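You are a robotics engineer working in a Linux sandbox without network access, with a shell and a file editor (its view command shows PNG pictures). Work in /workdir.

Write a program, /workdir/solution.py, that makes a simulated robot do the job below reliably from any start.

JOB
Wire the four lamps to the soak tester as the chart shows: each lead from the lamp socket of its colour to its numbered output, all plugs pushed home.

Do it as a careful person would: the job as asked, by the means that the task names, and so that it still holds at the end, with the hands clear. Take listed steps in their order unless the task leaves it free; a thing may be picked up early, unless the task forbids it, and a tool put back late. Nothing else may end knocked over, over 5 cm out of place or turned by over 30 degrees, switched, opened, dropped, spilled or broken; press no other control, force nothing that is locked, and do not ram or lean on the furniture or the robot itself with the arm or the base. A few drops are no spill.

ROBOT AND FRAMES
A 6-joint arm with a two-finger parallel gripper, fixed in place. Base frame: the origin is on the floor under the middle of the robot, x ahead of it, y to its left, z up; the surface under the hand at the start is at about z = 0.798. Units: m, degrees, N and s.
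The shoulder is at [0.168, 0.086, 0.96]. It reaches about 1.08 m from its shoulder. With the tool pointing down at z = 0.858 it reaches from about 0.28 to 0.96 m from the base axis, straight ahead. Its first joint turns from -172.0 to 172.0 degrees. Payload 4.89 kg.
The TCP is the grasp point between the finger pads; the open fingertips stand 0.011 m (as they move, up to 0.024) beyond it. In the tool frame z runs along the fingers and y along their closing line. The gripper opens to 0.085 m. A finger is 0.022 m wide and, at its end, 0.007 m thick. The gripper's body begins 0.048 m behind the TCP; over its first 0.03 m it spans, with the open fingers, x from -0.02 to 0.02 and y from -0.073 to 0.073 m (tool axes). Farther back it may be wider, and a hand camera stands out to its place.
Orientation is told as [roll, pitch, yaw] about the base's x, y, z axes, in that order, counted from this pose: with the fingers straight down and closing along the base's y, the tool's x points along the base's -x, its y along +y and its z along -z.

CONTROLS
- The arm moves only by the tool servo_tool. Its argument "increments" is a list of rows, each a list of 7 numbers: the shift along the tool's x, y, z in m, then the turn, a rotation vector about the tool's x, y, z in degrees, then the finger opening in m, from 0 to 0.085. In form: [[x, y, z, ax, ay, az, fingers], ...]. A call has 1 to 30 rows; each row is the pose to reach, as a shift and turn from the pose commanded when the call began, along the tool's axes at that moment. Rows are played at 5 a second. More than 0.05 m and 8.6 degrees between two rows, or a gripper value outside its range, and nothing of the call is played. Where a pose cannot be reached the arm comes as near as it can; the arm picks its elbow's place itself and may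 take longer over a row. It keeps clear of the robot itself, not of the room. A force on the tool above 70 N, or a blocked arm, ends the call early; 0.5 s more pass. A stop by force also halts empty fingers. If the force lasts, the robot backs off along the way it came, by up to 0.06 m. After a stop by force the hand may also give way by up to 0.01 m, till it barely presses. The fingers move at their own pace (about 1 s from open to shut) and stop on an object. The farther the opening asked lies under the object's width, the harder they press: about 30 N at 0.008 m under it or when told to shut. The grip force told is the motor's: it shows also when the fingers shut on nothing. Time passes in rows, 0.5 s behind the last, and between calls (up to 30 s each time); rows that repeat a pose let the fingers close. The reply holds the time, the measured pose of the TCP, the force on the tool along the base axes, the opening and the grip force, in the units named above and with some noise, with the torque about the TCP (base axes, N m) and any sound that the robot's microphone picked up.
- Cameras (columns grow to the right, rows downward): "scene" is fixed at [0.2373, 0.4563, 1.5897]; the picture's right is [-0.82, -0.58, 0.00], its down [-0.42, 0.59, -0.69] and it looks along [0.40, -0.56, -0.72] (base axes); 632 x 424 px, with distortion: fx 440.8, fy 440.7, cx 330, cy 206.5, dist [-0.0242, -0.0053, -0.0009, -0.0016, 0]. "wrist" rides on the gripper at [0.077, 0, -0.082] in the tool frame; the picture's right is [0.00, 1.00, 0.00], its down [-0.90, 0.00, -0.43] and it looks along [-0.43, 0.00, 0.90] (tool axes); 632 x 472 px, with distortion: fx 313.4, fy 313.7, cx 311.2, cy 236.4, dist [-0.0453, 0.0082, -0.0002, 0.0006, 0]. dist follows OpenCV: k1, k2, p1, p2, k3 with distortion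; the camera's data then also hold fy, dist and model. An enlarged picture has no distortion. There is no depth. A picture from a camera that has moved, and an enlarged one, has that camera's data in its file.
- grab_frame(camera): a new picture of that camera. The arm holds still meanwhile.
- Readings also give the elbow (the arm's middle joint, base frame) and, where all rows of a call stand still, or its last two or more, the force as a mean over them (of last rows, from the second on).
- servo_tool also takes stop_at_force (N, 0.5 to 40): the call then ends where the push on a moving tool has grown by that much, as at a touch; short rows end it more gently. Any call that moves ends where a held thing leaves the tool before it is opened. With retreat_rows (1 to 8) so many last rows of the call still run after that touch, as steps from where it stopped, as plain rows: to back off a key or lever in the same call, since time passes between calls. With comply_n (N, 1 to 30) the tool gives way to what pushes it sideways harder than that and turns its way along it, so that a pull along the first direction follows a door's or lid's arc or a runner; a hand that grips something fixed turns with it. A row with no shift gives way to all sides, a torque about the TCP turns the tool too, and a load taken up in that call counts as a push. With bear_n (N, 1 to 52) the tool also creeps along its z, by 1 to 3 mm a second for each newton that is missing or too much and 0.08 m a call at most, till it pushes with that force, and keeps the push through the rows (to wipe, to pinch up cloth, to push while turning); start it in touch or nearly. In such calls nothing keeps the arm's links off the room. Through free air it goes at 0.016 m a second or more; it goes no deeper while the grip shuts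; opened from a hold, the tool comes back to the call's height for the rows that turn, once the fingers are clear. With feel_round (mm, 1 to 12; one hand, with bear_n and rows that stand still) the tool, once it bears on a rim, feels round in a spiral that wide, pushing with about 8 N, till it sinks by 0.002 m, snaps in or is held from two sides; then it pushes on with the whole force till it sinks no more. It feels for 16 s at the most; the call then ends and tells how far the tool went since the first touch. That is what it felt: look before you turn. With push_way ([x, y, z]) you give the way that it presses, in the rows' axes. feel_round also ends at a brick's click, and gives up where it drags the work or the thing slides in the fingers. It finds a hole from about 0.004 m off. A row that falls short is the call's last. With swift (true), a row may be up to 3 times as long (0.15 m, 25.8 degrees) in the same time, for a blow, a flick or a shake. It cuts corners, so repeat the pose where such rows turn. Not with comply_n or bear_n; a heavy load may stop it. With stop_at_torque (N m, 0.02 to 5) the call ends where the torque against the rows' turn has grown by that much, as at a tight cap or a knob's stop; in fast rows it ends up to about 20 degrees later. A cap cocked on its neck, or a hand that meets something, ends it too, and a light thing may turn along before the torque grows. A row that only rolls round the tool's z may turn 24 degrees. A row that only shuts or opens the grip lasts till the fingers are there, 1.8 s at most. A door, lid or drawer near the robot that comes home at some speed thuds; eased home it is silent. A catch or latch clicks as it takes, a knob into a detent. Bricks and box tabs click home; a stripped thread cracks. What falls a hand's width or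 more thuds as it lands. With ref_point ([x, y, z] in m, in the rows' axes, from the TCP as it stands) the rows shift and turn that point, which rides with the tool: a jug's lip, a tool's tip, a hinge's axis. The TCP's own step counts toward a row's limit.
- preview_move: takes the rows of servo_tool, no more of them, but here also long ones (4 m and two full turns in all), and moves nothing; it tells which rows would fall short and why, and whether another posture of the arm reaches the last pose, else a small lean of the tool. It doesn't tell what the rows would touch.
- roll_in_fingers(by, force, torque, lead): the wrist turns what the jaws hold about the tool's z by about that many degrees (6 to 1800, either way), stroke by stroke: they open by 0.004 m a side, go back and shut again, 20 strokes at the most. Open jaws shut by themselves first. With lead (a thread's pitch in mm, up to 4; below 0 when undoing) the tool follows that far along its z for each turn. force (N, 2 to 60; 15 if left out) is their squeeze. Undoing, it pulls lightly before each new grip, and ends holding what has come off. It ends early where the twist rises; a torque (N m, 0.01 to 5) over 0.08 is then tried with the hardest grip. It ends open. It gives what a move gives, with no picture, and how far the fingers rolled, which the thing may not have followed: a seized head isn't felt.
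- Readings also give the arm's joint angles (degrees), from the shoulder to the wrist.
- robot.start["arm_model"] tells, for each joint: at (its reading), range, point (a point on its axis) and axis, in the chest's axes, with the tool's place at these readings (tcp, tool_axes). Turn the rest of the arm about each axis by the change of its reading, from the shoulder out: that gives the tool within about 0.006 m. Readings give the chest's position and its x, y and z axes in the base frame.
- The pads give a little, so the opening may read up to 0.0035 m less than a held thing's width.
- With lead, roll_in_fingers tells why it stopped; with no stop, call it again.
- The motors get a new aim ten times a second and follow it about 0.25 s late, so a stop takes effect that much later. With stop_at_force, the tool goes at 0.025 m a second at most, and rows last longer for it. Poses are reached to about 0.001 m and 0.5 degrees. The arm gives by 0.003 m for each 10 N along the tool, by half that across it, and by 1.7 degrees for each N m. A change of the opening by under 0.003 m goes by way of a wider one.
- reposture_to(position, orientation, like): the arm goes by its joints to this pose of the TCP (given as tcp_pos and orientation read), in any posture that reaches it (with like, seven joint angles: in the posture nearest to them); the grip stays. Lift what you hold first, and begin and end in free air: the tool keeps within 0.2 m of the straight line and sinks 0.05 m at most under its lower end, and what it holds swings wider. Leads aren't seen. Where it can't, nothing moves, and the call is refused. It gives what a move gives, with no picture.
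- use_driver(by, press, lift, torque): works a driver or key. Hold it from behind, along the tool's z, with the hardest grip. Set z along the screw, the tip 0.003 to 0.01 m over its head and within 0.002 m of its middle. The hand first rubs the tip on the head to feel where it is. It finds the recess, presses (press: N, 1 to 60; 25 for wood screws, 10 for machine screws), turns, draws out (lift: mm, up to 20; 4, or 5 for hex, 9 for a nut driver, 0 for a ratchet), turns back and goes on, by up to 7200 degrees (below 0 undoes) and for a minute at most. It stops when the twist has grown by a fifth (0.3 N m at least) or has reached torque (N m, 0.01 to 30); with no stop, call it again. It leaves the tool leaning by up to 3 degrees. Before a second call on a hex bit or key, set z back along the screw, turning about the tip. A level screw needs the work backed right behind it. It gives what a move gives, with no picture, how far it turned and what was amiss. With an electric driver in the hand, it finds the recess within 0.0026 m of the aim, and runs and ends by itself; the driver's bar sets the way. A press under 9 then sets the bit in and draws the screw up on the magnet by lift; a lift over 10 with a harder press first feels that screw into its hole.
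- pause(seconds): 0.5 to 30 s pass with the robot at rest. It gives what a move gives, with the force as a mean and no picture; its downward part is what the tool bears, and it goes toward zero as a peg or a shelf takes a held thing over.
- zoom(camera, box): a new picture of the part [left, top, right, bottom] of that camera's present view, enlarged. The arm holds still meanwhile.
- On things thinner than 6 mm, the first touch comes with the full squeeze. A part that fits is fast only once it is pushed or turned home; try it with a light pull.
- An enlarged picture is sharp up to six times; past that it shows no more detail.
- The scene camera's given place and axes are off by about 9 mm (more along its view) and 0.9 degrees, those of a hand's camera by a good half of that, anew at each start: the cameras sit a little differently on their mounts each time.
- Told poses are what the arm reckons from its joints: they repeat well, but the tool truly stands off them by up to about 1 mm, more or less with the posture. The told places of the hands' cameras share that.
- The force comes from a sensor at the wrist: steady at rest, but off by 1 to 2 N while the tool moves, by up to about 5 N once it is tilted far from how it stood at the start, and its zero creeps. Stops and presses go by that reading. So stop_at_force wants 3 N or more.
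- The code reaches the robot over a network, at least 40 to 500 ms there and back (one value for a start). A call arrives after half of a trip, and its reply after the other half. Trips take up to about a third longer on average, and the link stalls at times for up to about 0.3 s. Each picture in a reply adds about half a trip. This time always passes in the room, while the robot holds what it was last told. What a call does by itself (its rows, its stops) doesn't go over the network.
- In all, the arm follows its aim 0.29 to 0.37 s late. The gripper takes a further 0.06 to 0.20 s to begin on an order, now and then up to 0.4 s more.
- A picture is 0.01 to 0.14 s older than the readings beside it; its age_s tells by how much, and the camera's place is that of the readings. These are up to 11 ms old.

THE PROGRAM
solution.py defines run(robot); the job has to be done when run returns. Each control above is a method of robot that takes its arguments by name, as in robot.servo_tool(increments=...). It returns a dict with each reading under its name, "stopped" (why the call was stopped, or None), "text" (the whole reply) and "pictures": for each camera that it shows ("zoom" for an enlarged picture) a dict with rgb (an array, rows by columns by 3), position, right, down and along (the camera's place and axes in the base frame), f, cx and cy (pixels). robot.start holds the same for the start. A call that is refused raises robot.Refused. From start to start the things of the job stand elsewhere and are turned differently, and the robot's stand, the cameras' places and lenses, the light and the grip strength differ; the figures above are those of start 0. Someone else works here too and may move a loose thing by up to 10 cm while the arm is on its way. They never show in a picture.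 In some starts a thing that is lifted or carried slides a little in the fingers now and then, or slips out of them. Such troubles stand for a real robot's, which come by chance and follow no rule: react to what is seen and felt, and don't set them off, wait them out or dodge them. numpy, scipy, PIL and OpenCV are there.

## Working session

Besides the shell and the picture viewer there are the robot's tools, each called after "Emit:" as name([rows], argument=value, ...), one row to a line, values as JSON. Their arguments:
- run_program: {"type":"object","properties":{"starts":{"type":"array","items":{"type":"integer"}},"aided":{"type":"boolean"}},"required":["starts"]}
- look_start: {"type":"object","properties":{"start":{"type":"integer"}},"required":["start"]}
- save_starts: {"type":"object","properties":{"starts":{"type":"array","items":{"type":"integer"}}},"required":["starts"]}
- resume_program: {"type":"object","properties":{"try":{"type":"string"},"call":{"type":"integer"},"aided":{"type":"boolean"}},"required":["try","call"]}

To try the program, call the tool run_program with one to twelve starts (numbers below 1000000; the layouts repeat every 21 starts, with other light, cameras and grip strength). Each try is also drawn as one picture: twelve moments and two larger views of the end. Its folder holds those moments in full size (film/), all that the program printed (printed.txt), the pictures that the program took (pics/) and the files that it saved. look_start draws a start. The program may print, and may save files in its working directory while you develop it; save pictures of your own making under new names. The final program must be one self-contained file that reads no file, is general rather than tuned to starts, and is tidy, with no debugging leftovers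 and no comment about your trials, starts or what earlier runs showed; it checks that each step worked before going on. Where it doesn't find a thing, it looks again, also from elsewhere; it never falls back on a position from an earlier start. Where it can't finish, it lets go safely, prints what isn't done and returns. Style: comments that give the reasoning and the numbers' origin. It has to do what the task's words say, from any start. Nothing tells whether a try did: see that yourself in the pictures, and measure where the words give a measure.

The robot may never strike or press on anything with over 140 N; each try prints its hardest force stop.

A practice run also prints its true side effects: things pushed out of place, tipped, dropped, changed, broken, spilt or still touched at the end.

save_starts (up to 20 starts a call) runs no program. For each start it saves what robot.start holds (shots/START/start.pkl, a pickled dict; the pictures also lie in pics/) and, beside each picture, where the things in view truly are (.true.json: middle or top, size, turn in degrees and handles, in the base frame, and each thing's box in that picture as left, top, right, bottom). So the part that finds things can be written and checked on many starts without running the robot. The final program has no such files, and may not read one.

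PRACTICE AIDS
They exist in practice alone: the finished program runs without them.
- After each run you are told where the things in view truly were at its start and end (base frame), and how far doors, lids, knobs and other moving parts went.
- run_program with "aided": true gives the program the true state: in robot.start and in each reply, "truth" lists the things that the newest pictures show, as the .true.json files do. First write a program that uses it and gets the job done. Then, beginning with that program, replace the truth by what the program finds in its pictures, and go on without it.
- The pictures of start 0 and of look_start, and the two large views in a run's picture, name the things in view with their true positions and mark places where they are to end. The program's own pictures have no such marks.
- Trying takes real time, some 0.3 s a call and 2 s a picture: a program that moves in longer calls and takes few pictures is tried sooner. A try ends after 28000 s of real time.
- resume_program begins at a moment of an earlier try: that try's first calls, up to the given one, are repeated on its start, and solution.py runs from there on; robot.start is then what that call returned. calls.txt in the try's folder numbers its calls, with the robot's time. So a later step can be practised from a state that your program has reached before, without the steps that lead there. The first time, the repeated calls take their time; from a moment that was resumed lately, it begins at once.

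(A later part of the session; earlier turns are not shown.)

View /workdir/tmp/m.png

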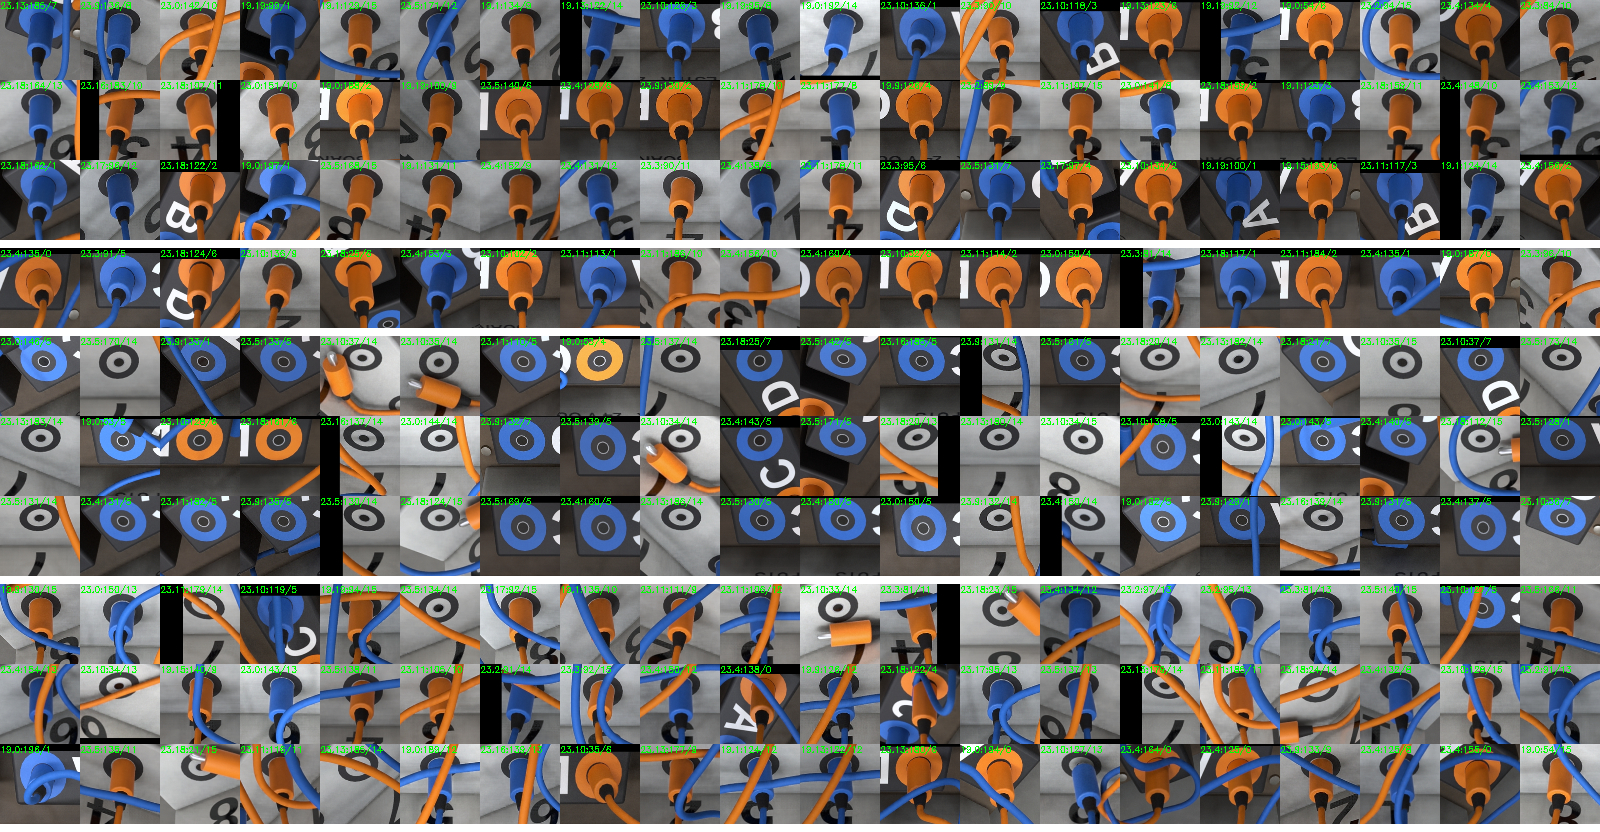

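```bash
cd /workdir; wc -l src/*; cat dev/build.sh; cat src/a_head.py; cat src/d_plug.py
```

```text
   83 src/a_head.py
  223 src/b_arm.py
  278 src/c_view.py
  283 src/d_plug.py
   72 src/e_chart.py
  178 src/f_plan.py
  706 src/g_job.py
 1823 total
#!/bin/bash
cd /workdir
if [ "$1" = clean ]; then cat src/*.py | grep -v '# DEV$' > solution.py; else cat src/*.py dev/conf.py $1 dev/debug.py > solution.py; fi
python3 -c "compile(open('solution.py').read(),'s','exec')" && wc -l solution.py
"""Wire four lamps to the soak tester as the chart shows."""

import functools
import itertools
import re
from collections import Counter

import cv2
import numpy as np
from scipy.ndimage import gaussian_filter1d, label, map_coordinates
from scipy.optimize import least_squares, linear_sum_assignment
from scipy.signal import convolve
from scipy.spatial.transform import Rotation

UP = np.array([0.0, 0.0, 1.0])
TOOL_DOWN = np.diag([-1.0, 1.0, -1.0])  # tool axes at orientation [0, 0, 0]

# The plug, measured in enlarged pictures: a coloured cylinder with the pin at
# its front and a black sleeve at its back.  Its "centre" is the cylinder's.
PLUG_R, PLUG_HALF, PIN = 0.0075, 0.013, 0.010
CORD_R, CORD_LENGTH = 0.002, 0.255

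# The fixture, triangulated from hand-camera pictures.  Its frame has the origin
# amid the row of lamp sockets, in their face; x runs to the tester, y along the
# row towards lamp A and output 1.  Where it stands is found anew in every run.
PITCH = 0.06
COLUMN_Y = 0.21 - PITCH * np.arange(8)
SOCKETS = np.array([[0.0, y, 0.0] for y in COLUMN_Y]
                   + [[0.08, y, 0.0048] for y in COLUMN_Y])
RING_R = [0.0149] * 8 + [0.0125] * 8
TABLE_Z, RIM_Z, STRIP_Z = -0.0561, 0.003, 0.011
LAMP_Y = (0.18, 0.06, -0.06, -0.18)
STRIP_Y = [y + side for y in LAMP_Y for side in (0.025, -0.025)]
# Its solid parts as boxes: x from, to; y from, to; top.
SOLIDS = np.array(
    [[-2.0, 2.0, -2.0, 2.0, TABLE_Z],                                # table
     [-0.215, 0.115, -0.252, 0.252, -0.045],                         # base board
     [0.055, 0.110, -0.247, 0.247, 0.0048],                          # tester
     [0.108, 0.116, -0.247, 0.247, 0.047]]                           # its number plate
    + [[-0.185, -0.045, y - 0.0515, y + 0.0515, RIM_Z] for y in LAMP_Y]
    + [[-0.180, -0.050, y - 0.0175, y + 0.0175, STRIP_Z] for y in STRIP_Y]
    + [[-0.018, 0.018, y - 0.049, y + 0.049, 0.0] for y in LAMP_Y]   # socket boxes
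    + [[-0.207, -0.022, y - 0.016, y + 0.016, 0.0] for y in LAMP_Y])  # lamp clamps

# The fingertips stand this far beyond the TCP at openings under 0.035 m.
TIP_Z, FINGER_HALF = 0.0237, 0.011


class Trouble(Exception):
    """A step did not work out; the caller looks again and retries."""


# ---------------------------------------------------------------- geometry

def unit(v):
    v = np.asarray(v, float)
    return v / np.linalg.norm(v, axis=-1, keepdims=True)


def turn(rotation_vector):
    """Rotation matrix of a rotation vector in degrees."""
    return Rotation.from_rotvec(np.asarray(rotation_vector, float), degrees=True).as_matrix()


def turn_of(matrix):
    return Rotation.from_matrix(matrix).as_rotvec(degrees=True)


def turn_onto(a, b):
    """The smallest rotation that takes direction a to direction b."""
    axis = np.cross(a, b)
    size = np.linalg.norm(axis)
    return turn(axis / max(size, 1e-12) * np.degrees(np.arctan2(size, a @ b)))


def level(v):
    return unit([v[0], v[1], 0.0])


def segment_distance(points, a, b):
    """Distance of points from the segment a-b."""
    t = np.clip((points - a) @ (b - a) / max((b - a) @ (b - a), 1e-12), 0, 1)
    return np.linalg.norm(points - a - t[..., None] * (b - a), axis=-1)


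# ---------------------------------------------------------------- plugs in pictures

class Plug:
    """A plug's centre and the direction of its pin; `support` is the share of
    its outline that a picture confirmed."""

    def __init__(self, centre, pin, support=0.0):
        self.centre, self.pin, self.support = np.array(centre, float), unit(pin), support

    def along(self, distance):
        return self.centre + self.pin * distance

    @property
    def tip(self):
        return self.along(PLUG_HALF + PIN)

    def seen_from(self, p, r):
        """The plug in the axes of a frame."""
        return Plug(r.T @ (self.centre - p), r.T @ self.pin, self.support)

    def placed(self, p, r):
        return Plug(p + r @ self.centre, r @ self.pin, self.support)


def outline(plug, eye):
    """Points on the outline of the plug's coloured part as seen from the eye, a
    direction along the outline and one out of it at each, and the part they are on."""
    sight = eye - plug.centre
    axial = sight @ plug.pin
    near = unit(sight - axial * plug.pin)
    side = np.cross(plug.pin, near)
    graze = np.arccos(min(0.9, PLUG_R / (sight @ near)))
    points, tangents, outward, parts = [], [], [], []
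    for part, sign in enumerate((-1, 1)):
        out = near * np.cos(graze) + sign * side * np.sin(graze)
        for s in np.linspace(-0.85, 0.85, 16) * PLUG_HALF:
            points.append(plug.along(s) + PLUG_R * out)
            tangents.append(plug.pin), outward.append(out), parts.append(part)
    # At an end that faces the eye the far rim is the outline, less what the pin or
    # sleeve hides; at the other end it is the near rim.
    for part, sign, hidden in ((2, 1, 0.0036), (3, -1, 0.0054)):
        facing = sign * axial > PLUG_HALF
        for lateral in np.linspace(-0.88, 0.88, 14):
            if not facing or abs(lateral) * PLUG_R > hidden:
                depth = np.sqrt(1 - lateral ** 2) * (-1 if facing else 1)
                points.append(plug.along(sign * PLUG_HALF) + PLUG_R * (near * depth + side * lateral))
                tangents.append(side * depth - near * lateral)
                outward.append(sign * plug.pin + 0.3 * (near * depth + side * lateral))
                parts.append(part)
    return np.array(points), np.array(tangents), np.array(outward), np.array(parts)


def fit_plug(views, colour, plug, reach=0.003, slack=(0.006, 12.0)):
    """Move a guess of the plug until its outline lies on the colour's edges in the
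    pictures.  `reach` is how far edges are sought; `slack` (m, degrees) is the doubt
    in the guess, which holds what the pictures cannot tell."""
    first = plug
    sideways = unit(np.cross(plug.pin, np.eye(3)[np.abs(plug.pin).argmin()]))
    tilts = np.array([sideways, np.cross(plug.pin, sideways)])
    # Pictures from different postures disagree by up to 1 mm, and a white lamp eats into the
    # outline.  So each may shift and widen it a little, unless it is the only one.
    own_doubts = [5e-4, 5e-4, 3e-4] if len(views) > 1 else [1e-6] * 3
    doubts = [slack[0]] * 3 + [np.radians(slack[1])] * 2 + own_doubts * len(views)
    prior, x = np.diag(1 / np.array(doubts)), np.zeros(len(doubts))
    for span in np.geomspace(reach, 0.0007, 6):
        plug = Plug(first.centre + x[:3], first.pin + x[3:5] @ tilts)
        design, errors, found, scatter = [], [], [], []
        for view, own in zip(views, np.eye(len(views))):
            points, tangents, outward, parts = outline(plug, view.p)
            pixels, scale = view.project(points), view.scale(plug.centre)
            normals = unit(view.project(points + 1e-4 * tangents) - pixels)[:, ::-1] * [1, -1]
            normals *= np.sign(((view.project(points + 1e-4 * outward) - pixels) * normals).sum(1))[:, None]
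            offsets = np.linspace(-1, 1, 31) * max(span * scale, 3.0)
            own_rates = np.kron(own, np.c_[normals, np.ones(len(normals))]) * scale
            steps = (own_rates @ x[5:])[:, None] + offsets
            profiles = view.read(colour, pixels[:, None] + normals[:, None] * steps[..., None])
            edge, fall = falling_edge(np.nan_to_num(profiles), offsets)
            good = (fall > 0.1) & np.isfinite(profiles).all(1) & (profiles[:, :16].max(1) > PURE[colour])
            lever = (points - plug.centre) @ plug.pin
            moves = [np.tile(axis, (len(points), 1)) for axis in np.eye(3)] + [np.outer(lever, t) for t in tilts]
            rates = np.array([((view.project(points + 1e-4 * m) - pixels) * normals).sum(1) / 1e-4 for m in moves]).T
            rates = np.c_[rates, own_rates]
            noise = 0.5 + 6e-5 * scale  # pixels: the grain, and the plug's rounded edges
            design.append(rates[good] / noise), errors.append(edge[good] / noise)
            scatter.append(np.full(good.sum(), max(1.0, 0.3 * span * scale / noise)))
            close = good & (np.abs(edge) < 2 * noise)
            found.append([close[parts == part].mean() for part in range(4)])
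        design, errors, scatter = np.vstack(design), np.concatenate(errors), np.concatenate(scatter)
        step = np.zeros(len(x))
        for _ in range(4):
            weight = 1 / np.sqrt(1 + ((errors - design @ step) / scatter) ** 2) / scatter
            step = np.linalg.lstsq(np.vstack([design * weight[:, None], prior]),
                                   np.r_[errors * weight, -prior @ x], rcond=None)[0]
        x = x + step
    return Plug(first.centre + x[:3], first.pin + x[3:5] @ tilts, float(np.mean(found)))


def fit_held(view, colour, plug):
    """The gripped plug, which may have slid or turned between the pads; None if it is not
    to be seen.  The pads shade its sides, so its two ends are used: their places tell the
    slide, their distance apart the depth, and the curves of their rims the tilt."""
    near = unit(np.cross(plug.pin, np.cross(view.p - plug.centre, plug.pin)))
    side = np.cross(plug.pin, near)
    steps = np.linspace(-0.032, 0.032, 321)
    line = plug.centre + PLUG_R * near + steps[:, None] * plug.pin
    purity = np.median([view.sample(colour, line + t * side, 0.0) for t in (-0.002, 0, 0.002)], axis=0)
    # In the hand's shadow the colour is less pure than in the open.
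    runs, _ = label(purity > np.clip(0.5 * np.percentile(purity, 80), 0.08, 0.8 * PURE[colour]))
    body = steps[runs == 1 + np.bincount(runs, minlength=2)[1:].argmax()]
    if not 0.017 < len(body) * 2e-4 < 0.033:
        return None
    plug = Plug(plug.along(body.mean()), plug.pin)
    offsets = np.linspace(-0.002, 0.002, 61)
    flanks = [falling_edge(np.mean([view.sample(colour, plug.along(s) + sign * side * (PLUG_R + offsets[:, None]), 0.0)
                                    for s in (-0.0118, 0.011, 0.0118)], axis=0), offsets)[0] for sign in (1, -1)]
    plug = Plug(plug.centre + side * (flanks[0] - flanks[1]) / 2, plug.pin)
    lateral = np.linspace(-0.85, 0.85, 11)[:, None]

    def rims(x):
        centre, pin = plug.along(x[0]) + x[1] * near, turn(side * x[2]) @ plug.pin
        arc = np.cross(side, pin) * np.sqrt(1 - lateral ** 2)
        # The colour seems to reach 0.2 mm past each end.  The eye sees the far rim of a face
        # that is turned to it; at the back, the foot of the sleeve (radius 4.75 mm) hides that.
        front, back = (centre + sign * (PLUG_HALF + 0.0002) * pin for sign in (1, -1))
        facing = (view.p - back) @ pin < 0
        return view.project(np.vstack([
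            front + PLUG_R * (side * lateral - arc * np.sign((view.p - front) @ pin)),
            back + 0.00475 * side * lateral + (0.00475 * arc if facing else np.cross(side, pin) * np.sqrt(
                PLUG_R ** 2 - (0.00475 * lateral) ** 2))]))

    x, scale = np.zeros(3), view.scale(plug.centre)
    ahead = unit(view.project(plug.tip) - view.project(plug.centre)) * np.repeat([1, -1], 11)[:, None]
    for span in (0.004, 0.0015):
        offsets = np.linspace(-span, span, 61) * scale
        edge, fall = falling_edge(view.read(colour, rims(x)[:, None] + ahead[:, None] * offsets[:, None], 0.0), offsets)
        seen = rims(x) + ahead * edge[:, None]
        x = least_squares(lambda x: np.r_[((rims(x) - seen) * ahead).sum(1) * (fall > 0.05) / (1.2e-4 * scale),
                                          x[1] / 0.003, x[2] / 8], x, loss="soft_l1", x_scale=[1e-3, 1e-3, 3]).x
    return Plug(plug.along(x[0]) + x[1] * near, turn(side * x[2]) @ plug.pin)


def likeness(view, colour, centres, pins):
    """How much the picture looks like a plug at each centre and pin direction:
    colour on the body and none beside it, a dark sleeve, then the cord.  1 is best."""
    side = unit(np.cross(pins, view.p - centres) + 1e-9)

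    def spots(places):
        s, t = np.array(places).T[:, None, :, None] * 1e-3
        return centres[:, None] + pins[:, None] * s + side[:, None] * t

    def coloured(places):
        return np.clip(view.sample(colour, spots(places), 0.0) / PURE[colour] * 2 - 1.5, 0, 1)

    body = [(s, t) for s in (-10, -5, 0, 5, 10) for t in (-5.5, 0, 5.5)]
    beside = [(s, t) for s in (-9, 0, 9) for t in (-10, 10)] + [(19, -5), (19, 5), (20, 0)]
    sleeve = [(-19, 0), (-21, 0)]
    dark = view.sample("grey", spots(sleeve), 255.0).mean(1) / (view.sample("grey", spots(body), 0.0).mean(1) + 1)
    cord = coloured([(-28, t) for t in (-3, -1.5, 0, 1.5, 3)]).max(1)
    return (0.6 * coloured(body).mean(1) - 0.5 * coloured(beside).mean(1) - 0.15 * coloured(sleeve).mean(1)
            + 0.3 * np.clip((0.8 - dark) / 0.3, 0, 1) + 0.1 * cord)


PIN_TRIES = np.array([[np.cos(a) * np.cos(dip), np.sin(a) * np.cos(dip), -np.sin(dip)]
                      for dip, count in ((0, 36), (0.5, 24), (1.0, 16), (1.4, 6), (-0.5, 16))
                      for a in np.arange(count) * 2 * np.pi / count])


def thick_spots(view, colour):
    """The middles of coloured patches thicker than a cord, and their half-widths."""
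    depth = cv2.distanceTransform(view.mask(colour), cv2.DIST_L2, cv2.DIST_MASK_PRECISE)
    peaks = (depth >= cv2.dilate(depth, np.ones((7, 7))) - 0.5) & (depth >= 3.0)
    count, labels, _, centres = cv2.connectedComponentsWithStats(peaks.astype(np.uint8))
    return [(centres[i], float(depth[labels == i].max())) for i in range(1, count)]


def plug_at(views, colour, guesses):
    """The plug that best explains the pictures near one of the guessed centres, or None."""

    def alike(centres, pins):
        return np.mean([likeness(view, colour, centres, pins) for view in views], axis=0)

    def best_of(places):
        centres, pins = np.repeat(places, len(PIN_TRIES), axis=0), np.tile(PIN_TRIES, (len(places), 1))
        scores = alike(centres, pins) - 0.06 * np.abs(pins[:, 2])  # of two that look alike, the flatter one
        return Plug(centres[scores.argmax()], pins[scores.argmax()], scores.max())

    pin = best_of(guesses).pin
    plug = best_of(np.array([c + pin * s for c in guesses for s in np.linspace(-0.006, 0.006, 7)]))
    if plug.support < 0.5:
        return None
    plug = fit_plug(views, colour, fit_plug(views, colour, plug))
    return plug if plug.support > 0.5 and alike(plug.centre[None], plug.pin[None])[0] > 0.62 else None


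def in_line(view, ray, plugs, within=0.012):
    return any(np.linalg.norm(np.cross(plug.centre - view.p, ray)) < within for plug in plugs)


def find_plugs(view, colour, fixture, known=()):
    """The plugs of a colour that lie on or near the table and the fixture, but for the known ones."""
    plugs = []
    for pixel, half_width in sorted(thick_spots(view, colour), key=lambda spot: -spot[1]):
        ray = view.rays(pixel)[0]
        rest = fixture.resting_place(view.p, ray, PLUG_R)
        ratio = half_width / (PLUG_R * view.scale(rest))
        if not 0.68 < ratio < 1.6 or in_line(view, ray, [*plugs, *known]):
            continue
        # One that looks too large for that place is nearer, held up by its cord.
        guesses = [rest] + [view.p + (rest - view.p) / ratio] * int(ratio > 1.08)
        plug = plug_at([view], colour, np.array(guesses))
        if plug is not None:
            plugs.append(plug)
    return plugs


def settle(plug, view, fixture):
    """One picture tells a plug's height and tilt poorly: seen square on, its rounded ends make it
    seem to dip by up to 16 degrees.  If it may be lying flat on the surface under it, it is taken to."""
    ray = unit(plug.centre - view.p)
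    centre = fixture.resting_place(view.p, ray, PLUG_R)
    surface = fixture.height(centre)
    centre = view.p + ray * (surface + PLUG_R - view.p[2]) / ray[2]
    pin = unit(plug.pin - ray * plug.pin[2] / ray[2])
    distance = np.linalg.norm(centre - view.p)
    doubt = 1.2 / (2 * PLUG_R * view.scale(centre))  # a little over a pixel of the plug's width
    flat = np.all(fixture.height([centre + 0.006 * pin, centre - 0.008 * pin]) == surface)
    near = np.linalg.norm(centre - plug.centre) < 0.003 + 1.8 * doubt * distance
    if flat and near and -0.3 - 4 * doubt < plug.pin[2] < 0.14 + 4 * doubt:
        return Plug(centre, pin, plug.support)
    return plug


def socket_shows(view, socket, colour, mouth):
    """What a picture tells of a socket: "home", "high", "empty", or None if it is hidden.  The
    black sleeve of a plug that is home begins 26 mm over the socket; one that has not snapped
    in stands 3 mm higher or more."""

    def coloured(points, name=colour):
        return view.sample(name, points, 0.0) > 0.8 * PURE[name]

    hole, heights = mouth + 0.0025 * CIRCLE[::4], np.arange(0.016, 0.038, 0.0002)
    if not view.shows(np.vstack([hole, mouth + 0.04 * UP])).all():
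        return None
    if np.mean([coloured(hole, name) for name in COLOURS]) < 0.05:
        return "empty" if find_ring(view, socket, mouth, 0.002) is not None else None
    # Three lines up the body, over its back and along the sleeve, whose radius is 4.75 mm.
    near = [turn(UP * degrees) @ level(view.p - mouth) for degrees in (-20, 0, 20)]
    lines = mouth + 0.00475 * np.array(near)[:, None] + heights[:, None] * UP
    body = coloured(lines)
    foot, fall = falling_edge(np.mean(view.sample("bright", lines), axis=0), heights)
    above, below = (np.abs(heights - foot - middle) < 0.002 for middle in (0.003, -0.003))
    bright = view.sample("bright", lines)
    # A plug hides the hole, which tells it from the coloured ring round an empty socket.
    if not (coloured(hole).mean() > 0.7 and body[:, below].sum() > 45 and above.sum() > 10
            and np.percentile(bright[:, above], 70) < 0.5 * np.median(bright[:, below])):
        return None
    LAST.append(foot)  # DEV
    return "home" if foot < 0.0283 else "high"


# ---------------------------------------------------------------- cords in pictures

def cord_points(view, fixture, plugs):
    """Points of all that is coloured but these plugs, taken to be cords lying flat."""
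    mask = np.max([view.mask(colour, 0.8) for colour in COLOURS], axis=0)
    for plug in plugs:
        hull = cv2.convexHull(view.project(outline(plug, view.p)[0]).round().astype(np.int32))
        cv2.fillPoly(mask, [hull], 0)
        cv2.polylines(mask, [hull], True, 0, int(4 + 0.003 * view.scale(plug.centre)))
    step = max(1, int(0.001 * view.scale(view.p + 0.2 * view.r[:, 2])))
    pixels = np.argwhere(mask[::step, ::step])[:, ::-1] * step
    if not len(pixels):
        return np.zeros((0, 3))
    rays = view.rays(pixels)
    rays = rays[rays[:, 2] < -0.3]
    points = np.zeros_like(rays)
    for surface in fixture.pose[2] + np.array([TABLE_Z, RIM_Z, STRIP_Z]):  # the highest hit counts
        hits = view.p + rays * (surface + CORD_R - view.p[2]) / rays[:, 2:]
        lands = fixture.height(hits) > surface - 0.004
        points[lands] = hits[lands]
    return points
```

```bash
cd /workdir; cat src/g_job.py
```

```text
# ---------------------------------------------------------------- the job

class Job:
    """Each lead goes into the tester first.  On the way there its other end is laid
    on top of a lamp, where it is then picked up for the lamp's socket."""

    # Height of a carried plug over the sockets: the lead hangs 0.24 m down from it.
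    CARRY_Z = 0.30
    HOVER = 0.015  # height of the pin over its socket, from where the hand camera sees both
    HOME = 0.0083  # a pin that is home reads 9.4 mm deep, give or take 0.35
    # Where the free plug's pin is set down, as x and as y from the middle of a lamp.  The plug
    # comes to lie some 40 mm nearer to the tester and 18 mm towards -y, which is then amid the
    # lamp's flat top, 85 mm wide.  Later tries take other places.
    LANDINGS = ((-0.16, 0.018), (-0.16, 0.008), (-0.145, 0.026), (-0.16, -0.002), (-0.13, 0.018), (-0.145, -0.01))
    # The hand's heading while the lead hangs: half-way between the lamps and the row of outputs,
    # which leaves the cord just enough twist for its arch to lean towards the finished leads.
    HANG_HEADING = -124

    TIME_LIMIT = 2700  # seconds, three times what the job takes; then no new step is begun

    def __init__(self, robot):
        self.arm = Arm(robot)
        self.camera = Camera(robot, self.arm)
        self.start = robot.start
        self.mishaps = (Trouble, robot.Refused)
        self.bench = self.fixture = None
        self.wiring = {}      # tester socket -> lamp socket
        self.held = None      # the gripped plug, in tool axes
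        self.lanes = []       # y of the strips of table where a lead can be put back, the freest first
        self.strayed = False  # whether a loose lead may have been left on the lamps
        self.misses = []      # places of plugs that could not be picked up
        self.stuck = False    # whether a plugged lead's free end lies where it cannot be had

    def colour(self, socket):
        return COLOURS[self.wiring.get(socket, socket) % 2]

    # ---- getting about

    def go(self, stations, point=np.zeros(3), step=Arm.ROW_M):
        if not self.bench.clear(stations, point):
            raise Trouble("the way is not clear")
        self.arm.move(stations, point, step)

    def travel(self, p, r):
        stations = self.bench.route(p, r)
        if stations is None:
            raise Trouble("no clear way to the next place")
        self.arm.move(stations, rest=1)

    def aim(self, target, heading, slant, distance):
        """Point the camera at a place, from as near the wanted side as the arm allows."""
        self.arm.opening = 0.0  # shut fingers hide least, and hook no cord
        for turned, steeper in ((0, 0), (25, 0), (-25, 0), (0, 12), (0, -12), (50, 0), (-50, 0), (90, 0), (-90, 0)):
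            stations = self.bench.route(*self.camera.pose_for(
                target, self.fixture.heading(heading + turned), slant + steeper, distance))
            if stations is not None:
                return self.arm.move(stations, rest=1)
        raise Trouble("no clear way to a viewpoint")

    def picture(self, target, heading, slant, distance, radius):
        self.aim(target, heading, slant, distance)
        return self.camera.zoom(target, radius)

    def withdraw(self):
        """Open, and draw the fingers back along themselves so that they hook no cord."""
        arm = self.arm
        arm.grip(max(OPEN, arm.opening))
        self.held = None
        back = -arm.aim_r[:, 2]
        for offset in (0.08 * back, 0.05 * back, 0.025 * back + 0.03 * UP, 0.04 * UP):
            stations = [(arm.aim_p + offset, arm.aim_r)]
            if self.bench.clear(stations, margin=-0.001):
                return arm.move(stations, step=0.025)

    # ---- finding the fixture and reading the chart

    def sight_fixture(self):
        """The fixture's rough place, from the first pictures or from a look round."""
        arm, height = self.arm, 0.798  # the height that the task gives
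        scene = self.start["pictures"]["scene"]
        views = [self.camera.look(), View(scene, colour_cast(scene))]
        fixture = max((find_fixture(view, height) for view in views), key=lambda found: found[1])[0]
        shoulder = arm.model.points[0]
        for bearing in (0, -45, -90, 0, 45, 90):
            heading = turn(UP * bearing)[:, 0]
            target = np.r_[(shoulder + 0.55 * heading)[:2], height]
            stations = fixture is None and arm.swing(*self.camera.pose_for(target, heading, 20, 0.5))
            if stations and arm.allows(arm.rows(stations)):
                arm.move(stations, rest=1)
                fixture = find_fixture(self.camera.look(), height)[0]
        if fixture is None:
            raise Trouble("the lamp board is not in sight")
        return fixture

    def place(self, fixture):
        self.bench = self.bench or Bench(self.arm, fixture)
        self.fixture = self.bench.fixture = fixture

    def survey(self, aside):
        """Measure the fixture's place and the camera's mounting error, and read the chart.
        All viewpoints are turned by `aside` degrees."""
        self.place(self.sight_fixture())
        # A part of the row can be mistaken for its neighbour, so all eight rings must show.
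        for slant in (12, 28, 40):
            self.aim(self.fixture.at([0.04, 0, 0]), aside, slant, 0.42)
            views = [self.camera.look()]
            fixture, rings = find_fixture(views[0], self.fixture.pose[2])
            if fixture is not None:
                self.place(fixture)
            if rings == 8:
                break
        else:
            raise Trouble("the row of lamp sockets is not all in sight")
        for heading, slant, distance in ((-90, 12, 0.42), (-75, 45, 0.19), (0, 45, 0.36)):
            self.aim(self.fixture.at([0.06, 0, 0]), heading + aside, slant, distance)
            views.append(self.camera.look())
        fixture, mount_error, misfit = calibrate(views, self.fixture, self.camera.mount_error)
        if misfit > 0.5:
            raise Trouble("the pictures of the sockets disagree")
        self.place(fixture)
        self.camera.mount_error = mount_error
        self.read(views[-1])

    def read(self, plate_view):
        middle = self.fixture.at([0.21, -0.04, 0.03])
        for heading, slant, radius in ((0, 38, 0.21), (0, 28, 0.3), (-20, 35, 0.25), (20, 35, 0.25)):
            chart_view = self.picture(middle, heading, slant, 0.46, radius)
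            for plate in (plate_view, chart_view):
                try:
                    self.bench.chart, outputs = read_chart(chart_view, plate, self.fixture)
                except Trouble as trouble:
                    print(f"Reading the chart: {trouble}.")
                    continue
                self.wiring = {output: lamp for lamp, output in enumerate(outputs)}
                return
        raise Trouble("the chart cannot be read")

    # ---- picking up

    def seated_plugs(self):
        return [self.bench.plug_in(socket) for socket in self.bench.seated]

    def loose_things(self, view, colour):
        """The loose plugs of a colour in a picture, all loose plugs, and the cords."""
        seated = self.seated_plugs()
        found = {c: [settle(plug, view, self.fixture) for plug in find_plugs(view, c, self.fixture, seated)]
                 for c in COLOURS}
        plugs = found["orange"] + found["blue"]
        return found[colour], plugs, cord_points(view, self.fixture, plugs + seated)

    def best_grip(self, plug, socket, plugs=(), cords=np.zeros((0, 3))):
        others = [other for other in plugs if np.linalg.norm(other.centre - plug.centre) > 0.012]
        return next(self.bench.grips(plug, socket, others, cords), None)

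    def missed(self, plug):
        """How often a pick went wrong at this place."""
        return sum(np.linalg.norm(place - plug.centre) < 0.01 for place in self.misses)

    def pick(self, grip, socket, views=()):
        """Look again from just before the grip, in case the plug was moved, and take it.
        On the lamps, the earlier `views` add the plug's height; there its own cord, which rises
        behind it, would seem to lie in the way, so only the table's cords are minded."""
        arm, colour = self.arm, self.colour(socket)
        self.misses.append(grip.seen.centre)
        arm.opening = grip.opening
        self.travel(*grip.backed(BACK_OFF))
        for _ in range(3):
            last, view = grip, self.camera.zoom(grip.seen.centre, 0.04)
            if views:  # of three pictures, two alone give a support under 0.6
                plug, things = fit_plug([view, *views], colour, last.seen, reach=0.004), ()
                found = plug.support > 0.62
            else:
                mine, *things = self.loose_things(view, colour)
                plug = min(mine, key=lambda p: np.linalg.norm(p.centre - last.seen.centre), default=None)
                found = plug is not None
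            log("pick sees", _show(plug), truth_near(last.seen.centre))  # DEV
            if not found:
                raise Trouble(f"the {colour} plug is not where it was")
            grip = self.best_grip(plug, socket, *things)
            if grip is None:
                raise Trouble(f"there is no room for the fingers at the {colour} plug")
            arm.opening = grip.opening
            if np.linalg.norm(turn_of(last.r.T @ grip.r)) > 30 or arm.joints_along([grip.backed(0.0)]) is None:
                self.travel(*grip.backed(BACK_OFF))
            elif np.linalg.norm(grip.plug.centre - last.plug.centre) > 0.012:
                self.go([grip.backed(BACK_OFF)], step=0.02)
            else:
                break
        if not self.take(grip):
            raise Trouble(f"the fingers shut to {arm.width * 1000:.1f} mm, which is no plug")
        self.misses.pop()

    def take(self, grip):
        """Make a grip from just behind it; whether the fingers then hold a plug."""
        arm = self.arm
        arm.move([grip.backed(0.02)], step=0.02, rest=1)
        sag = arm.aim_p - arm.p
        # In the last 3 mm, a touch is only the fingertips on the surface under the plug.
        if arm.feel(grip.p + sag, grip.r, 7) and np.linalg.norm(arm.p - grip.p) > 0.003:
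            raise Trouble("the fingers landed on something")
        held = grip.plug.seen_from(arm.p, arm.r)
        arm.grip(0.0)
        log("closed", arm.width, arm.force)  # DEV
        if self.has_plug():
            # The fingers centre the plug and line it up, so only its place in their plane counts.
            self.held = Plug(held.centre * [1, 0, 1], held.pin * [1, 0, 1])
        return self.has_plug()

    def has_plug(self):
        return abs(self.arm.width - 2 * PLUG_R + 0.0005) < 0.0022  # the pads give a little

    def has_anything(self):
        return self.arm.width > 0.0008

    # ---- finding a loose lead

    def table_places(self, colour):
        """Places beside the fixture to look for loose leads, the colour's usual side first."""
        side = 1 if colour == "orange" else -1
        return [self.fixture.at([0, side * y, TABLE_Z]) for y in (0.36, 0.48, -0.36, -0.48)]

    def fetch_from_table(self, socket):
        """Take a lead that lies beside the fixture by one of its plugs; False if there is none to take."""
        colour, local = self.colour(socket), self.fixture.local
        for place in self.table_places(colour):
            self.aim(place, 90 * np.sign(local(place)[1]), 18, 0.35)
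            mine, plugs, cords = self.loose_things(self.camera.look(), colour)
            grips = [self.best_grip(plug, socket, plugs, cords) for plug in mine
                     if abs(local(plug.centre)[1]) > 0.24 and self.missed(plug) < 2]
            log("table", [(_show(g.plug), round(g.cost, 1)) if g else None for g in grips])  # DEV
            if any(grips):
                # The nearest lead goes first, so that no lead is dragged across another.
                grip = min(filter(None, grips), key=lambda grip: (
                    grip.cost + 15 * abs(local(grip.seen.centre)[1]) + 5 * self.missed(grip.seen)))
                self.note_lanes(grip.seen.centre, cords)
                self.pick(grip, socket)
                return True
        return False

    def note_lanes(self, taken, cords):
        """Rank the table's lanes by how few cords cross them once the lead at `taken` is gone."""
        own, y = self.fixture.local(taken)[1], self.fixture.local(cords)[:, 1]
        y = y[np.abs(y - own) > 0.015]
        # From 7 cm beside the board, which leaves room for the hand, to the table's end.
        self.lanes = sorted(np.sign(own) * np.arange(0.32, 0.55, 0.02), key=lambda lane: np.sum(np.abs(y - lane) < 0.025))

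    def plugs_on_lamps(self, colour, y):
        """The loose plugs that lie on top of the fixture about this y, the nearest first, each
        with its two pictures.  One from above finds a plug; one from the side tells its height."""
        fixture = self.fixture
        place = fixture.at([-0.07, y, STRIP_Z])
        top = self.picture(place, 0, 10, 0.33, 0.15)
        log("top", truth_of(colour))  # DEV
        sockets = [self.bench.plug_in(s) for s in self.bench.seated | set(range(8))]
        lines = []
        for pixel, half_width in thick_spots(top, colour):
            ray = top.rays(pixel)[0]
            line = top.p + ray * (fixture.pose[2] + np.arange(0.0, 0.035, 0.003)[:, None] - top.p[2]) / ray[2]
            x, y, _ = fixture.local(line[5])
            if (half_width > 0.6 * PLUG_R * top.scale(line[5]) and x < 0.11 and abs(y) < 0.245
                    and not in_line(top, ray, sockets, 0.02)):
                lines.append(line)
        for line in sorted(lines, key=lambda line: np.linalg.norm(line[5] - place))[:3]:
            side = self.picture(line[5], -110, 45, 0.21, 0.07)
            plug = plug_at([top, side], colour, line)
            log("side", _show(plug))  # DEV
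            if plug is not None:
                yield plug, (top, side)

    def fetch_from_lamps(self, socket):
        """Take a lead that was left on the lamps by one of its plugs; False if there is none to take."""
        for y in (0.12, -0.12):
            for plug, views in self.plugs_on_lamps(self.colour(socket), y):
                grip = self.missed(plug) < 2 and self.best_grip(plug, socket)
                if grip:
                    self.pick(grip, socket, views)
                    return True
        return False

    def move_by_cord(self, colour, places):
        """Pinch a cord at one of the places and lay its lead out afresh; False if none is to be had."""
        arm, fixture = self.arm, self.fixture
        for place in places:
            views = [self.picture(place, heading, slant, 0.33, 0.16) for heading, slant in ((0, 8), (-90, 30), (0, 38))]
            _, plugs, cords = self.loose_things(views[0], colour)
            # Only a cord that lies flat shows at the same place from all sides.  Those among
            # the sockets belong to leads that are plugged in.
< truncated lines 290-427 >
...ar enough in to stand for a fresh grip."""
        for depth in (PIN, 0.006):
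            options = list(self.bench.plugging_axes(self.held, socket, depth))
            if options:
                return options
        raise Trouble("the plug sits badly in the fingers")

    def line_up(self, socket):
        """Hover over the socket and measure the plug in the fingers.  Gives the socket's
        place, corrected sideways by the same picture, and the tool axes."""
        arm, mouth, hidden = self.arm, self.fixture.sockets[socket], 0
        for _ in range(5):
            r = min(self.plugging_axes(socket), key=lambda r: np.linalg.norm(turn_of(arm.aim_r.T @ r)))
            if np.linalg.norm(turn_of(arm.aim_r.T @ r)) > 45:
                raise Trouble("the plug sits badly in the fingers")
            arm.move([(mouth + self.HOVER * UP, r)], self.held.tip, step=0.015, rest=2)
            view = self.camera.zoom(mouth + 0.022 * UP, 0.04)
            if not self.has_plug():
                raise Trouble("the plug has slipped")
            seen = fit_held(view, self.colour(socket), self.held.placed(arm.p, arm.r))
            seen, across = seen and seen.seen_from(arm.p, arm.r), np.cross([0, 1, 0], self.held.pin)
            log("held:", seen and "slide %.1f depth %.1f y %.1f tilt %.1f" % ((seen.tip - self.held.tip) @ self.held.pin * 1e3, (seen.tip - self.held.tip) @ across * 1e3, seen.centre[1] * 1e3, np.degrees(np.arcsin(seen.pin @ across))))  # DEV
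            # Half a pad's width off, it would not be held: then another cord has spoilt the picture.
            if seen is None or abs((seen.centre - self.held.centre) @ across) > FINGER_HALF:
                hidden += 1
                if hidden == 2:
                    break
                self.stand_off(socket)
            elif abs((seen.tip - self.held.tip) @ across) < 0.0015 and abs(seen.pin @ across) < 0.07:
                # That depth and a tilt of 4 degrees are within the picture's doubt.
                self.held = Plug(seen.centre - across * ((seen.centre - self.held.centre) @ across), self.held.pin)
                break
            else:
                self.held = Plug(seen.centre, seen.pin * [1, 0, 1])
        ring = find_ring(view, socket, mouth, 0.004)
        log("ring", None if ring is None else (ring - mouth) @ np.c_[level(r[:, 2]), r[:, 1]] * 1e3)  # DEV
        if ring is None:  # then the fingers' middle is the better guide
            self.held = Plug(self.held.centre * [1, 0, 1], self.held.pin)
            return mouth, r
        return mouth + r[:, 1] * ((ring - mouth) @ r[:, 1]), r

    def push(self, mouth, r, depth):
        """Aim the pin this deep into a socket; gives the depth reached.  The arm yields by
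        about 0.45 mm for each newton, so the aim sets the force."""
        arm = self.arm
        poses = arm.rows([(mouth - depth * UP, r)], self.held.tip, 0.003)
        if not arm.play(poses + poses[-1:] * 2) and not self.has_plug():
            raise Trouble(f"the plug left the fingers: {arm.stopped}")
        log("push", round(depth * 1e3, 1), (self.held.placed(arm.p, arm.r).tip - mouth) @ np.c_[level(r[:, 2]), r[:, 1], UP] * 1e3, arm.force)  # DEV
        return mouth[2] - self.held.placed(arm.p, arm.r).tip[2]

    def insert(self, mouth, r):
        """Feel for the socket and push the pin in; gives the place where it went in, or None."""
        arm = self.arm
        # The picture tells least along the fingers' heading, so the pin tries that way first.
        for ahead, aside in ((0, 0), (2, 0), (-2, 0), (0, 2), (0, -2), (4, 0), (-4, 0),
                             (2, 2), (-2, -2), (2, -2), (-2, 2), (6, 0), (-6, 0)):
            aim = mouth + (ahead * level(r[:, 2]) + aside * r[:, 1]) * 1e-3
            lifted = np.r_[(arm.aim_p + arm.aim_r @ self.held.tip)[:2], mouth[2] + 0.003]
            arm.move([(lifted, r), (aim + 0.003 * UP, r)], self.held.tip, step=0.008)
            # The socket's face stops the pin within 1 mm and its rim within 2.  Its mouth lets
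            # the pin in under about 6 N, and the plug snaps home under about 12 N.
            if all(self.push(aim, r, depth) > least
                   for depth, least in ((0.0045, 0.001), (0.007, 0.0022), (0.0155, 0.005))):
                return aim
        return None

    def pull(self, socket):
        """Draw the held plug straight up, out of the socket."""
        arm = self.arm
        pops = arm.sounds["pop"]
        arm.play(arm.rows([(arm.p + 0.025 * UP, arm.aim_r)], step=0.005))
        popped, arm.sounds["pop"] = arm.sounds["pop"] > pops, pops  # this pop is meant
        if not popped and not self.has_plug():
            self.held = None
            raise Trouble("the fingers slipped off the plug")
        self.bench.seated.discard(socket)

    def plug_in(self, socket):
        """Push the held plug home.  If it stops short, another cord may be caught under it
        or under the fingers, so it is drawn out and brought up again from the side."""
        arm = self.arm
        for last in (False, False, True):
            mouth, r = self.line_up(socket)
            room = next(self.bench.plugging_axes(self.held, socket), None) is not None
            snaps, aim = arm.sounds["snap"], self.insert(mouth, r)
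            if aim is not None:
                self.bench.seated.add(socket)
                if arm.sounds["snap"] == snaps:
                    self.push(aim, r, 0.02)
                home = self.ease_off(aim, r) > self.HOME and arm.sounds["snap"] > snaps
                if home or last or not room:
                    break
            self.pull(socket)
            self.stand_off(socket)
        else:
            raise Trouble("the pin does not find the socket")
        self.withdraw()
        if not home:  # the fingertips may have been in the way
            self.attempt("Pressing a plug home", self.press_home, socket)
        if arm.sounds["snap"] == snaps:
            self.unplug(socket)
            raise Trouble("the plug does not snap home")

    def ease_off(self, mouth, r):
        """Take the push back to about 2 N, so that the opening hand does not spring; gives the pin's depth."""
        return self.push(mouth, r, mouth[2] - self.held.placed(self.arm.p, self.arm.r).tip[2] + 0.001)

    def hold(self, socket, higher=0.0):
        """Take hold of the plug that stands in a socket."""
        arm, plug = self.arm, Plug(self.bench.plug_in(socket).along(-higher), -UP)
        for slant in (SLANT, 35, 30):
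            r = next(self.bench.plugging_axes(Grip(plug, self.fixture.x, slant).held, socket), None)
            if r is not None:
                break
        else:
            raise Trouble("there is no room to take hold of the plug")
        grip = Grip(plug, -level(r[:, 2]), slant)
        arm.opening = grip.opening
        self.travel(*grip.backed(BACK_OFF))
        if not self.take(grip):
            if arm.width < PLUG_R:
                self.bench.seated.discard(socket)
            raise Trouble("the fingers found no plug in the socket")

    def press_home(self, socket):
        """Push a plug that stands in its socket to the end, with a grip 4 mm higher than usual."""
        self.hold(socket, 0.004)
        mouth, r = self.fixture.sockets[socket], self.arm.aim_r
        self.push(mouth, r, 0.018)  # 26 N if it is home already
        self.ease_off(mouth, r)
        self.withdraw()

    def unplug(self, socket):
        """Take hold of a seated plug and pull it out."""
        self.hold(socket)
        self.pull(socket)

    # ---- mishaps

    def lying(self, place, heading, slant=SLANT):
        """A grip on a plug that lies flat, 1 mm over a place in the fixture's frame."""
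        return Grip(Plug(self.fixture.at(place) + (PLUG_R + 0.001) * UP, self.fixture.heading(heading)), UP, slant)

    def lay_out(self):
        """Lift the held lead clear and draw it out along a free lane of the table, to be gripped afresh."""
        arm, fixture, centre = self.arm, self.fixture, self.held.centre
        for lane in self.lanes:
            for heading in np.sign(lane) * np.array([-35, -70, 35, 70]):
                grip = self.lying([0.13, lane, TABLE_Z], heading, 70)  # steep, to keep the wrist off the table
                # The free end touches down at about x = -0.14; from then on it is only ever pulled.
                down = [(grip.p + grip.r @ centre - back * fixture.x + up * UP, grip.r)
                        for back, up in ((0.2, 0.25), (0.07, 0.17), (0, 0.03))]
                if self.hoist(fixture.at([-0.07, lane, self.CARRY_Z]), down):
                    arm.rest(4.0)
                    arm.move(down, centre, step=0.02)
                    arm.feel(grip.p, grip.r, 4)
                    self.strayed = not self.has_anything()
                    return self.withdraw()
        self.set_down(fixture.local(arm.aim_p)[1])

    def set_down(self, y):
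        """Lower the held plug onto the lamp nearest to this y, to be gripped afresh."""
        arm = self.arm
        place = [-0.095, min(STRIP_Y, key=lambda strip: abs(strip - y)), STRIP_Z]
        risen = (arm.aim_p + max(0.03, 0.1 - self.fixture.local(arm.aim_p)[2]) * UP, arm.aim_r)
        grips = [self.lying(place, heading) for heading in range(0, 360, 30)]
        for grip in sorted(grips, key=lambda grip: np.linalg.norm(turn_of(arm.aim_r.T @ grip.r))):
            stations = [risen, (grip.p + 0.07 * UP, grip.r), (grip.p + 0.025 * UP, grip.r)]
            if self.bench.clear(stations):
                arm.move(stations, step=0.025, rest=1)
                arm.feel(grip.p, grip.r, 4)
                break
        self.withdraw()

    def attempt(self, what, step, *arguments, put_down=None):
        """Run a step.  After a mishap in it, tell so, `put_down` what the fingers still hold,
        and draw back for the next try."""
        try:
            step(*arguments)
            return True
        except self.mishaps as trouble:
            print(f"{what}: {trouble}.")
        self.arm.rest(0.5)
        holding = self.held is not None and self.has_anything()
        for tidy in filter(None, [holding and put_down, self.bench and self.withdraw]):
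            try:
                tidy()
                break
            except self.mishaps as trouble:
                print(f"Letting go: {trouble}.")
        return False

    # ---- the order of work

    def first_end(self, output, anchor, tries):
        """Put a lead into the output, with its free end laid ready.  The lead is a loose one,
        or the one in socket `anchor`, whose free end cannot be had as it lies."""
        if anchor is None:
            self.fetch(output)
        else:
            self.unplug(anchor)
        self.strayed = True  # until it is in the socket or back on the table
        self.lay(output, tries)
        self.plug_in(output)
        self.strayed = output not in self.bench.seated

    def second_end(self, anchor, socket):
        """Put the free end of the lead in socket `anchor` into its own socket."""
        found = (found for found in self.plugs_on_lamps(self.colour(socket), SOCKETS[anchor, 1])
                 if np.linalg.norm(found[0].centre - self.fixture.sockets[anchor]) < CORD_LENGTH)
        plug, views = next(found, (None, None))
        # A plug that lies among the sockets may have its cord round another.
        grip = plug and self.fixture.local(plug.centre)[0] < -0.035 and self.missed(plug) < 2 and self.best_grip(plug, socket)
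        if not grip:
            self.stuck = True
            raise Trouble("the free end cannot be gripped where it lies")
        self.pick(grip, socket, views)
        self.carry_to(socket, anchor)
        self.plug_in(socket)

    def wire(self, output):
        """Connect one output to its lamp socket, from whatever state its lead is in."""
        lamp, seated, what = self.wiring[output], self.bench.seated, f"Output {output - 7}"
        layings, fumbles, self.stuck = 0, 0, False
        while self.arm.time < self.TIME_LIMIT:
            if self.arm.sounds.pop("pop", 0):  # some plug was pulled out by its cord
                self.attempt("Checking the plugs", self.inspect)
            anchor = next((socket for socket in (output, lamp) if socket in seated), None)
            if output in seated and lamp in seated:
                return
            if anchor is not None and not self.stuck and fumbles < 3:
                self.attempt(what, self.second_end, anchor, output + lamp - anchor,
                             put_down=functools.partial(self.set_down, SOCKETS[anchor, 1]))
                fumbles += 1
            elif layings < len(self.LANDINGS):
                self.attempt(what, self.first_end, output, anchor, layings, put_down=self.lay_out)
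                layings, fumbles, self.stuck = layings + 1, 0, False
            else:
                return

    def inspect(self):
        """Look whether all plugs are still home.  One that is seen so from no side is pressed again."""
        doubtful = set(self.bench.seated)
        for heading, slant in ((0, 45), (-30, 40), (30, 40), (0, 28), (-60, 45), (60, 45)):
            for y in LAMP_Y:
                near = {socket for socket in doubtful if abs(SOCKETS[socket, 1] - y) < PITCH}
                if near:
                    view = self.picture(self.fixture.at([0.04, y, 0.025]), heading, slant, 0.27, 0.065)
                    doubtful -= {s for s in near if stands_home(view, self.colour(s), self.fixture.sockets[s])}
                    log("inspect", heading, slant, y, near & doubtful)  # DEV
        for socket in doubtful:
            self.attempt("A plug that is not seen to be home", self.press_home, socket)

    def unwired(self):
        return [output for output, lamp in self.wiring.items() if not {output, lamp} <= self.bench.seated]

    def work(self):
        if not any(self.attempt("Finding the fixture and the chart", self.survey, aside) for aside in (0, 15, -15, 0)):
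            return
        for _ in range(3):
            # From the last output to the first, so that the hand has the free ones to lean over.
            for output in sorted(self.unwired(), reverse=True):
                self.wire(output)
            checked = self.attempt("Checking the plugs", self.inspect) and not self.arm.sounds.pop("pop", 0)
            if checked and not self.unwired() or self.arm.time > self.TIME_LIMIT:
                break
        self.attempt("Leaving", self.aim, self.fixture.at([0.04, 0, 0]), 0, 30, 0.42)


def run(robot):
    job = Job(robot)
    job.work()
    if not job.wiring:
        print("Not done: the lamp board or the chart could not be made out, so nothing was wired.")
    for output in job.unwired():
        lamp = job.wiring[output]
        print(f"Not done: lamp {'ABCD'[lamp // 2]}, {job.colour(lamp)} lead, to output {output - 7}.")
    if job.wiring and not job.unwired():
        print("All eight leads are plugged in as the chart shows.")
```

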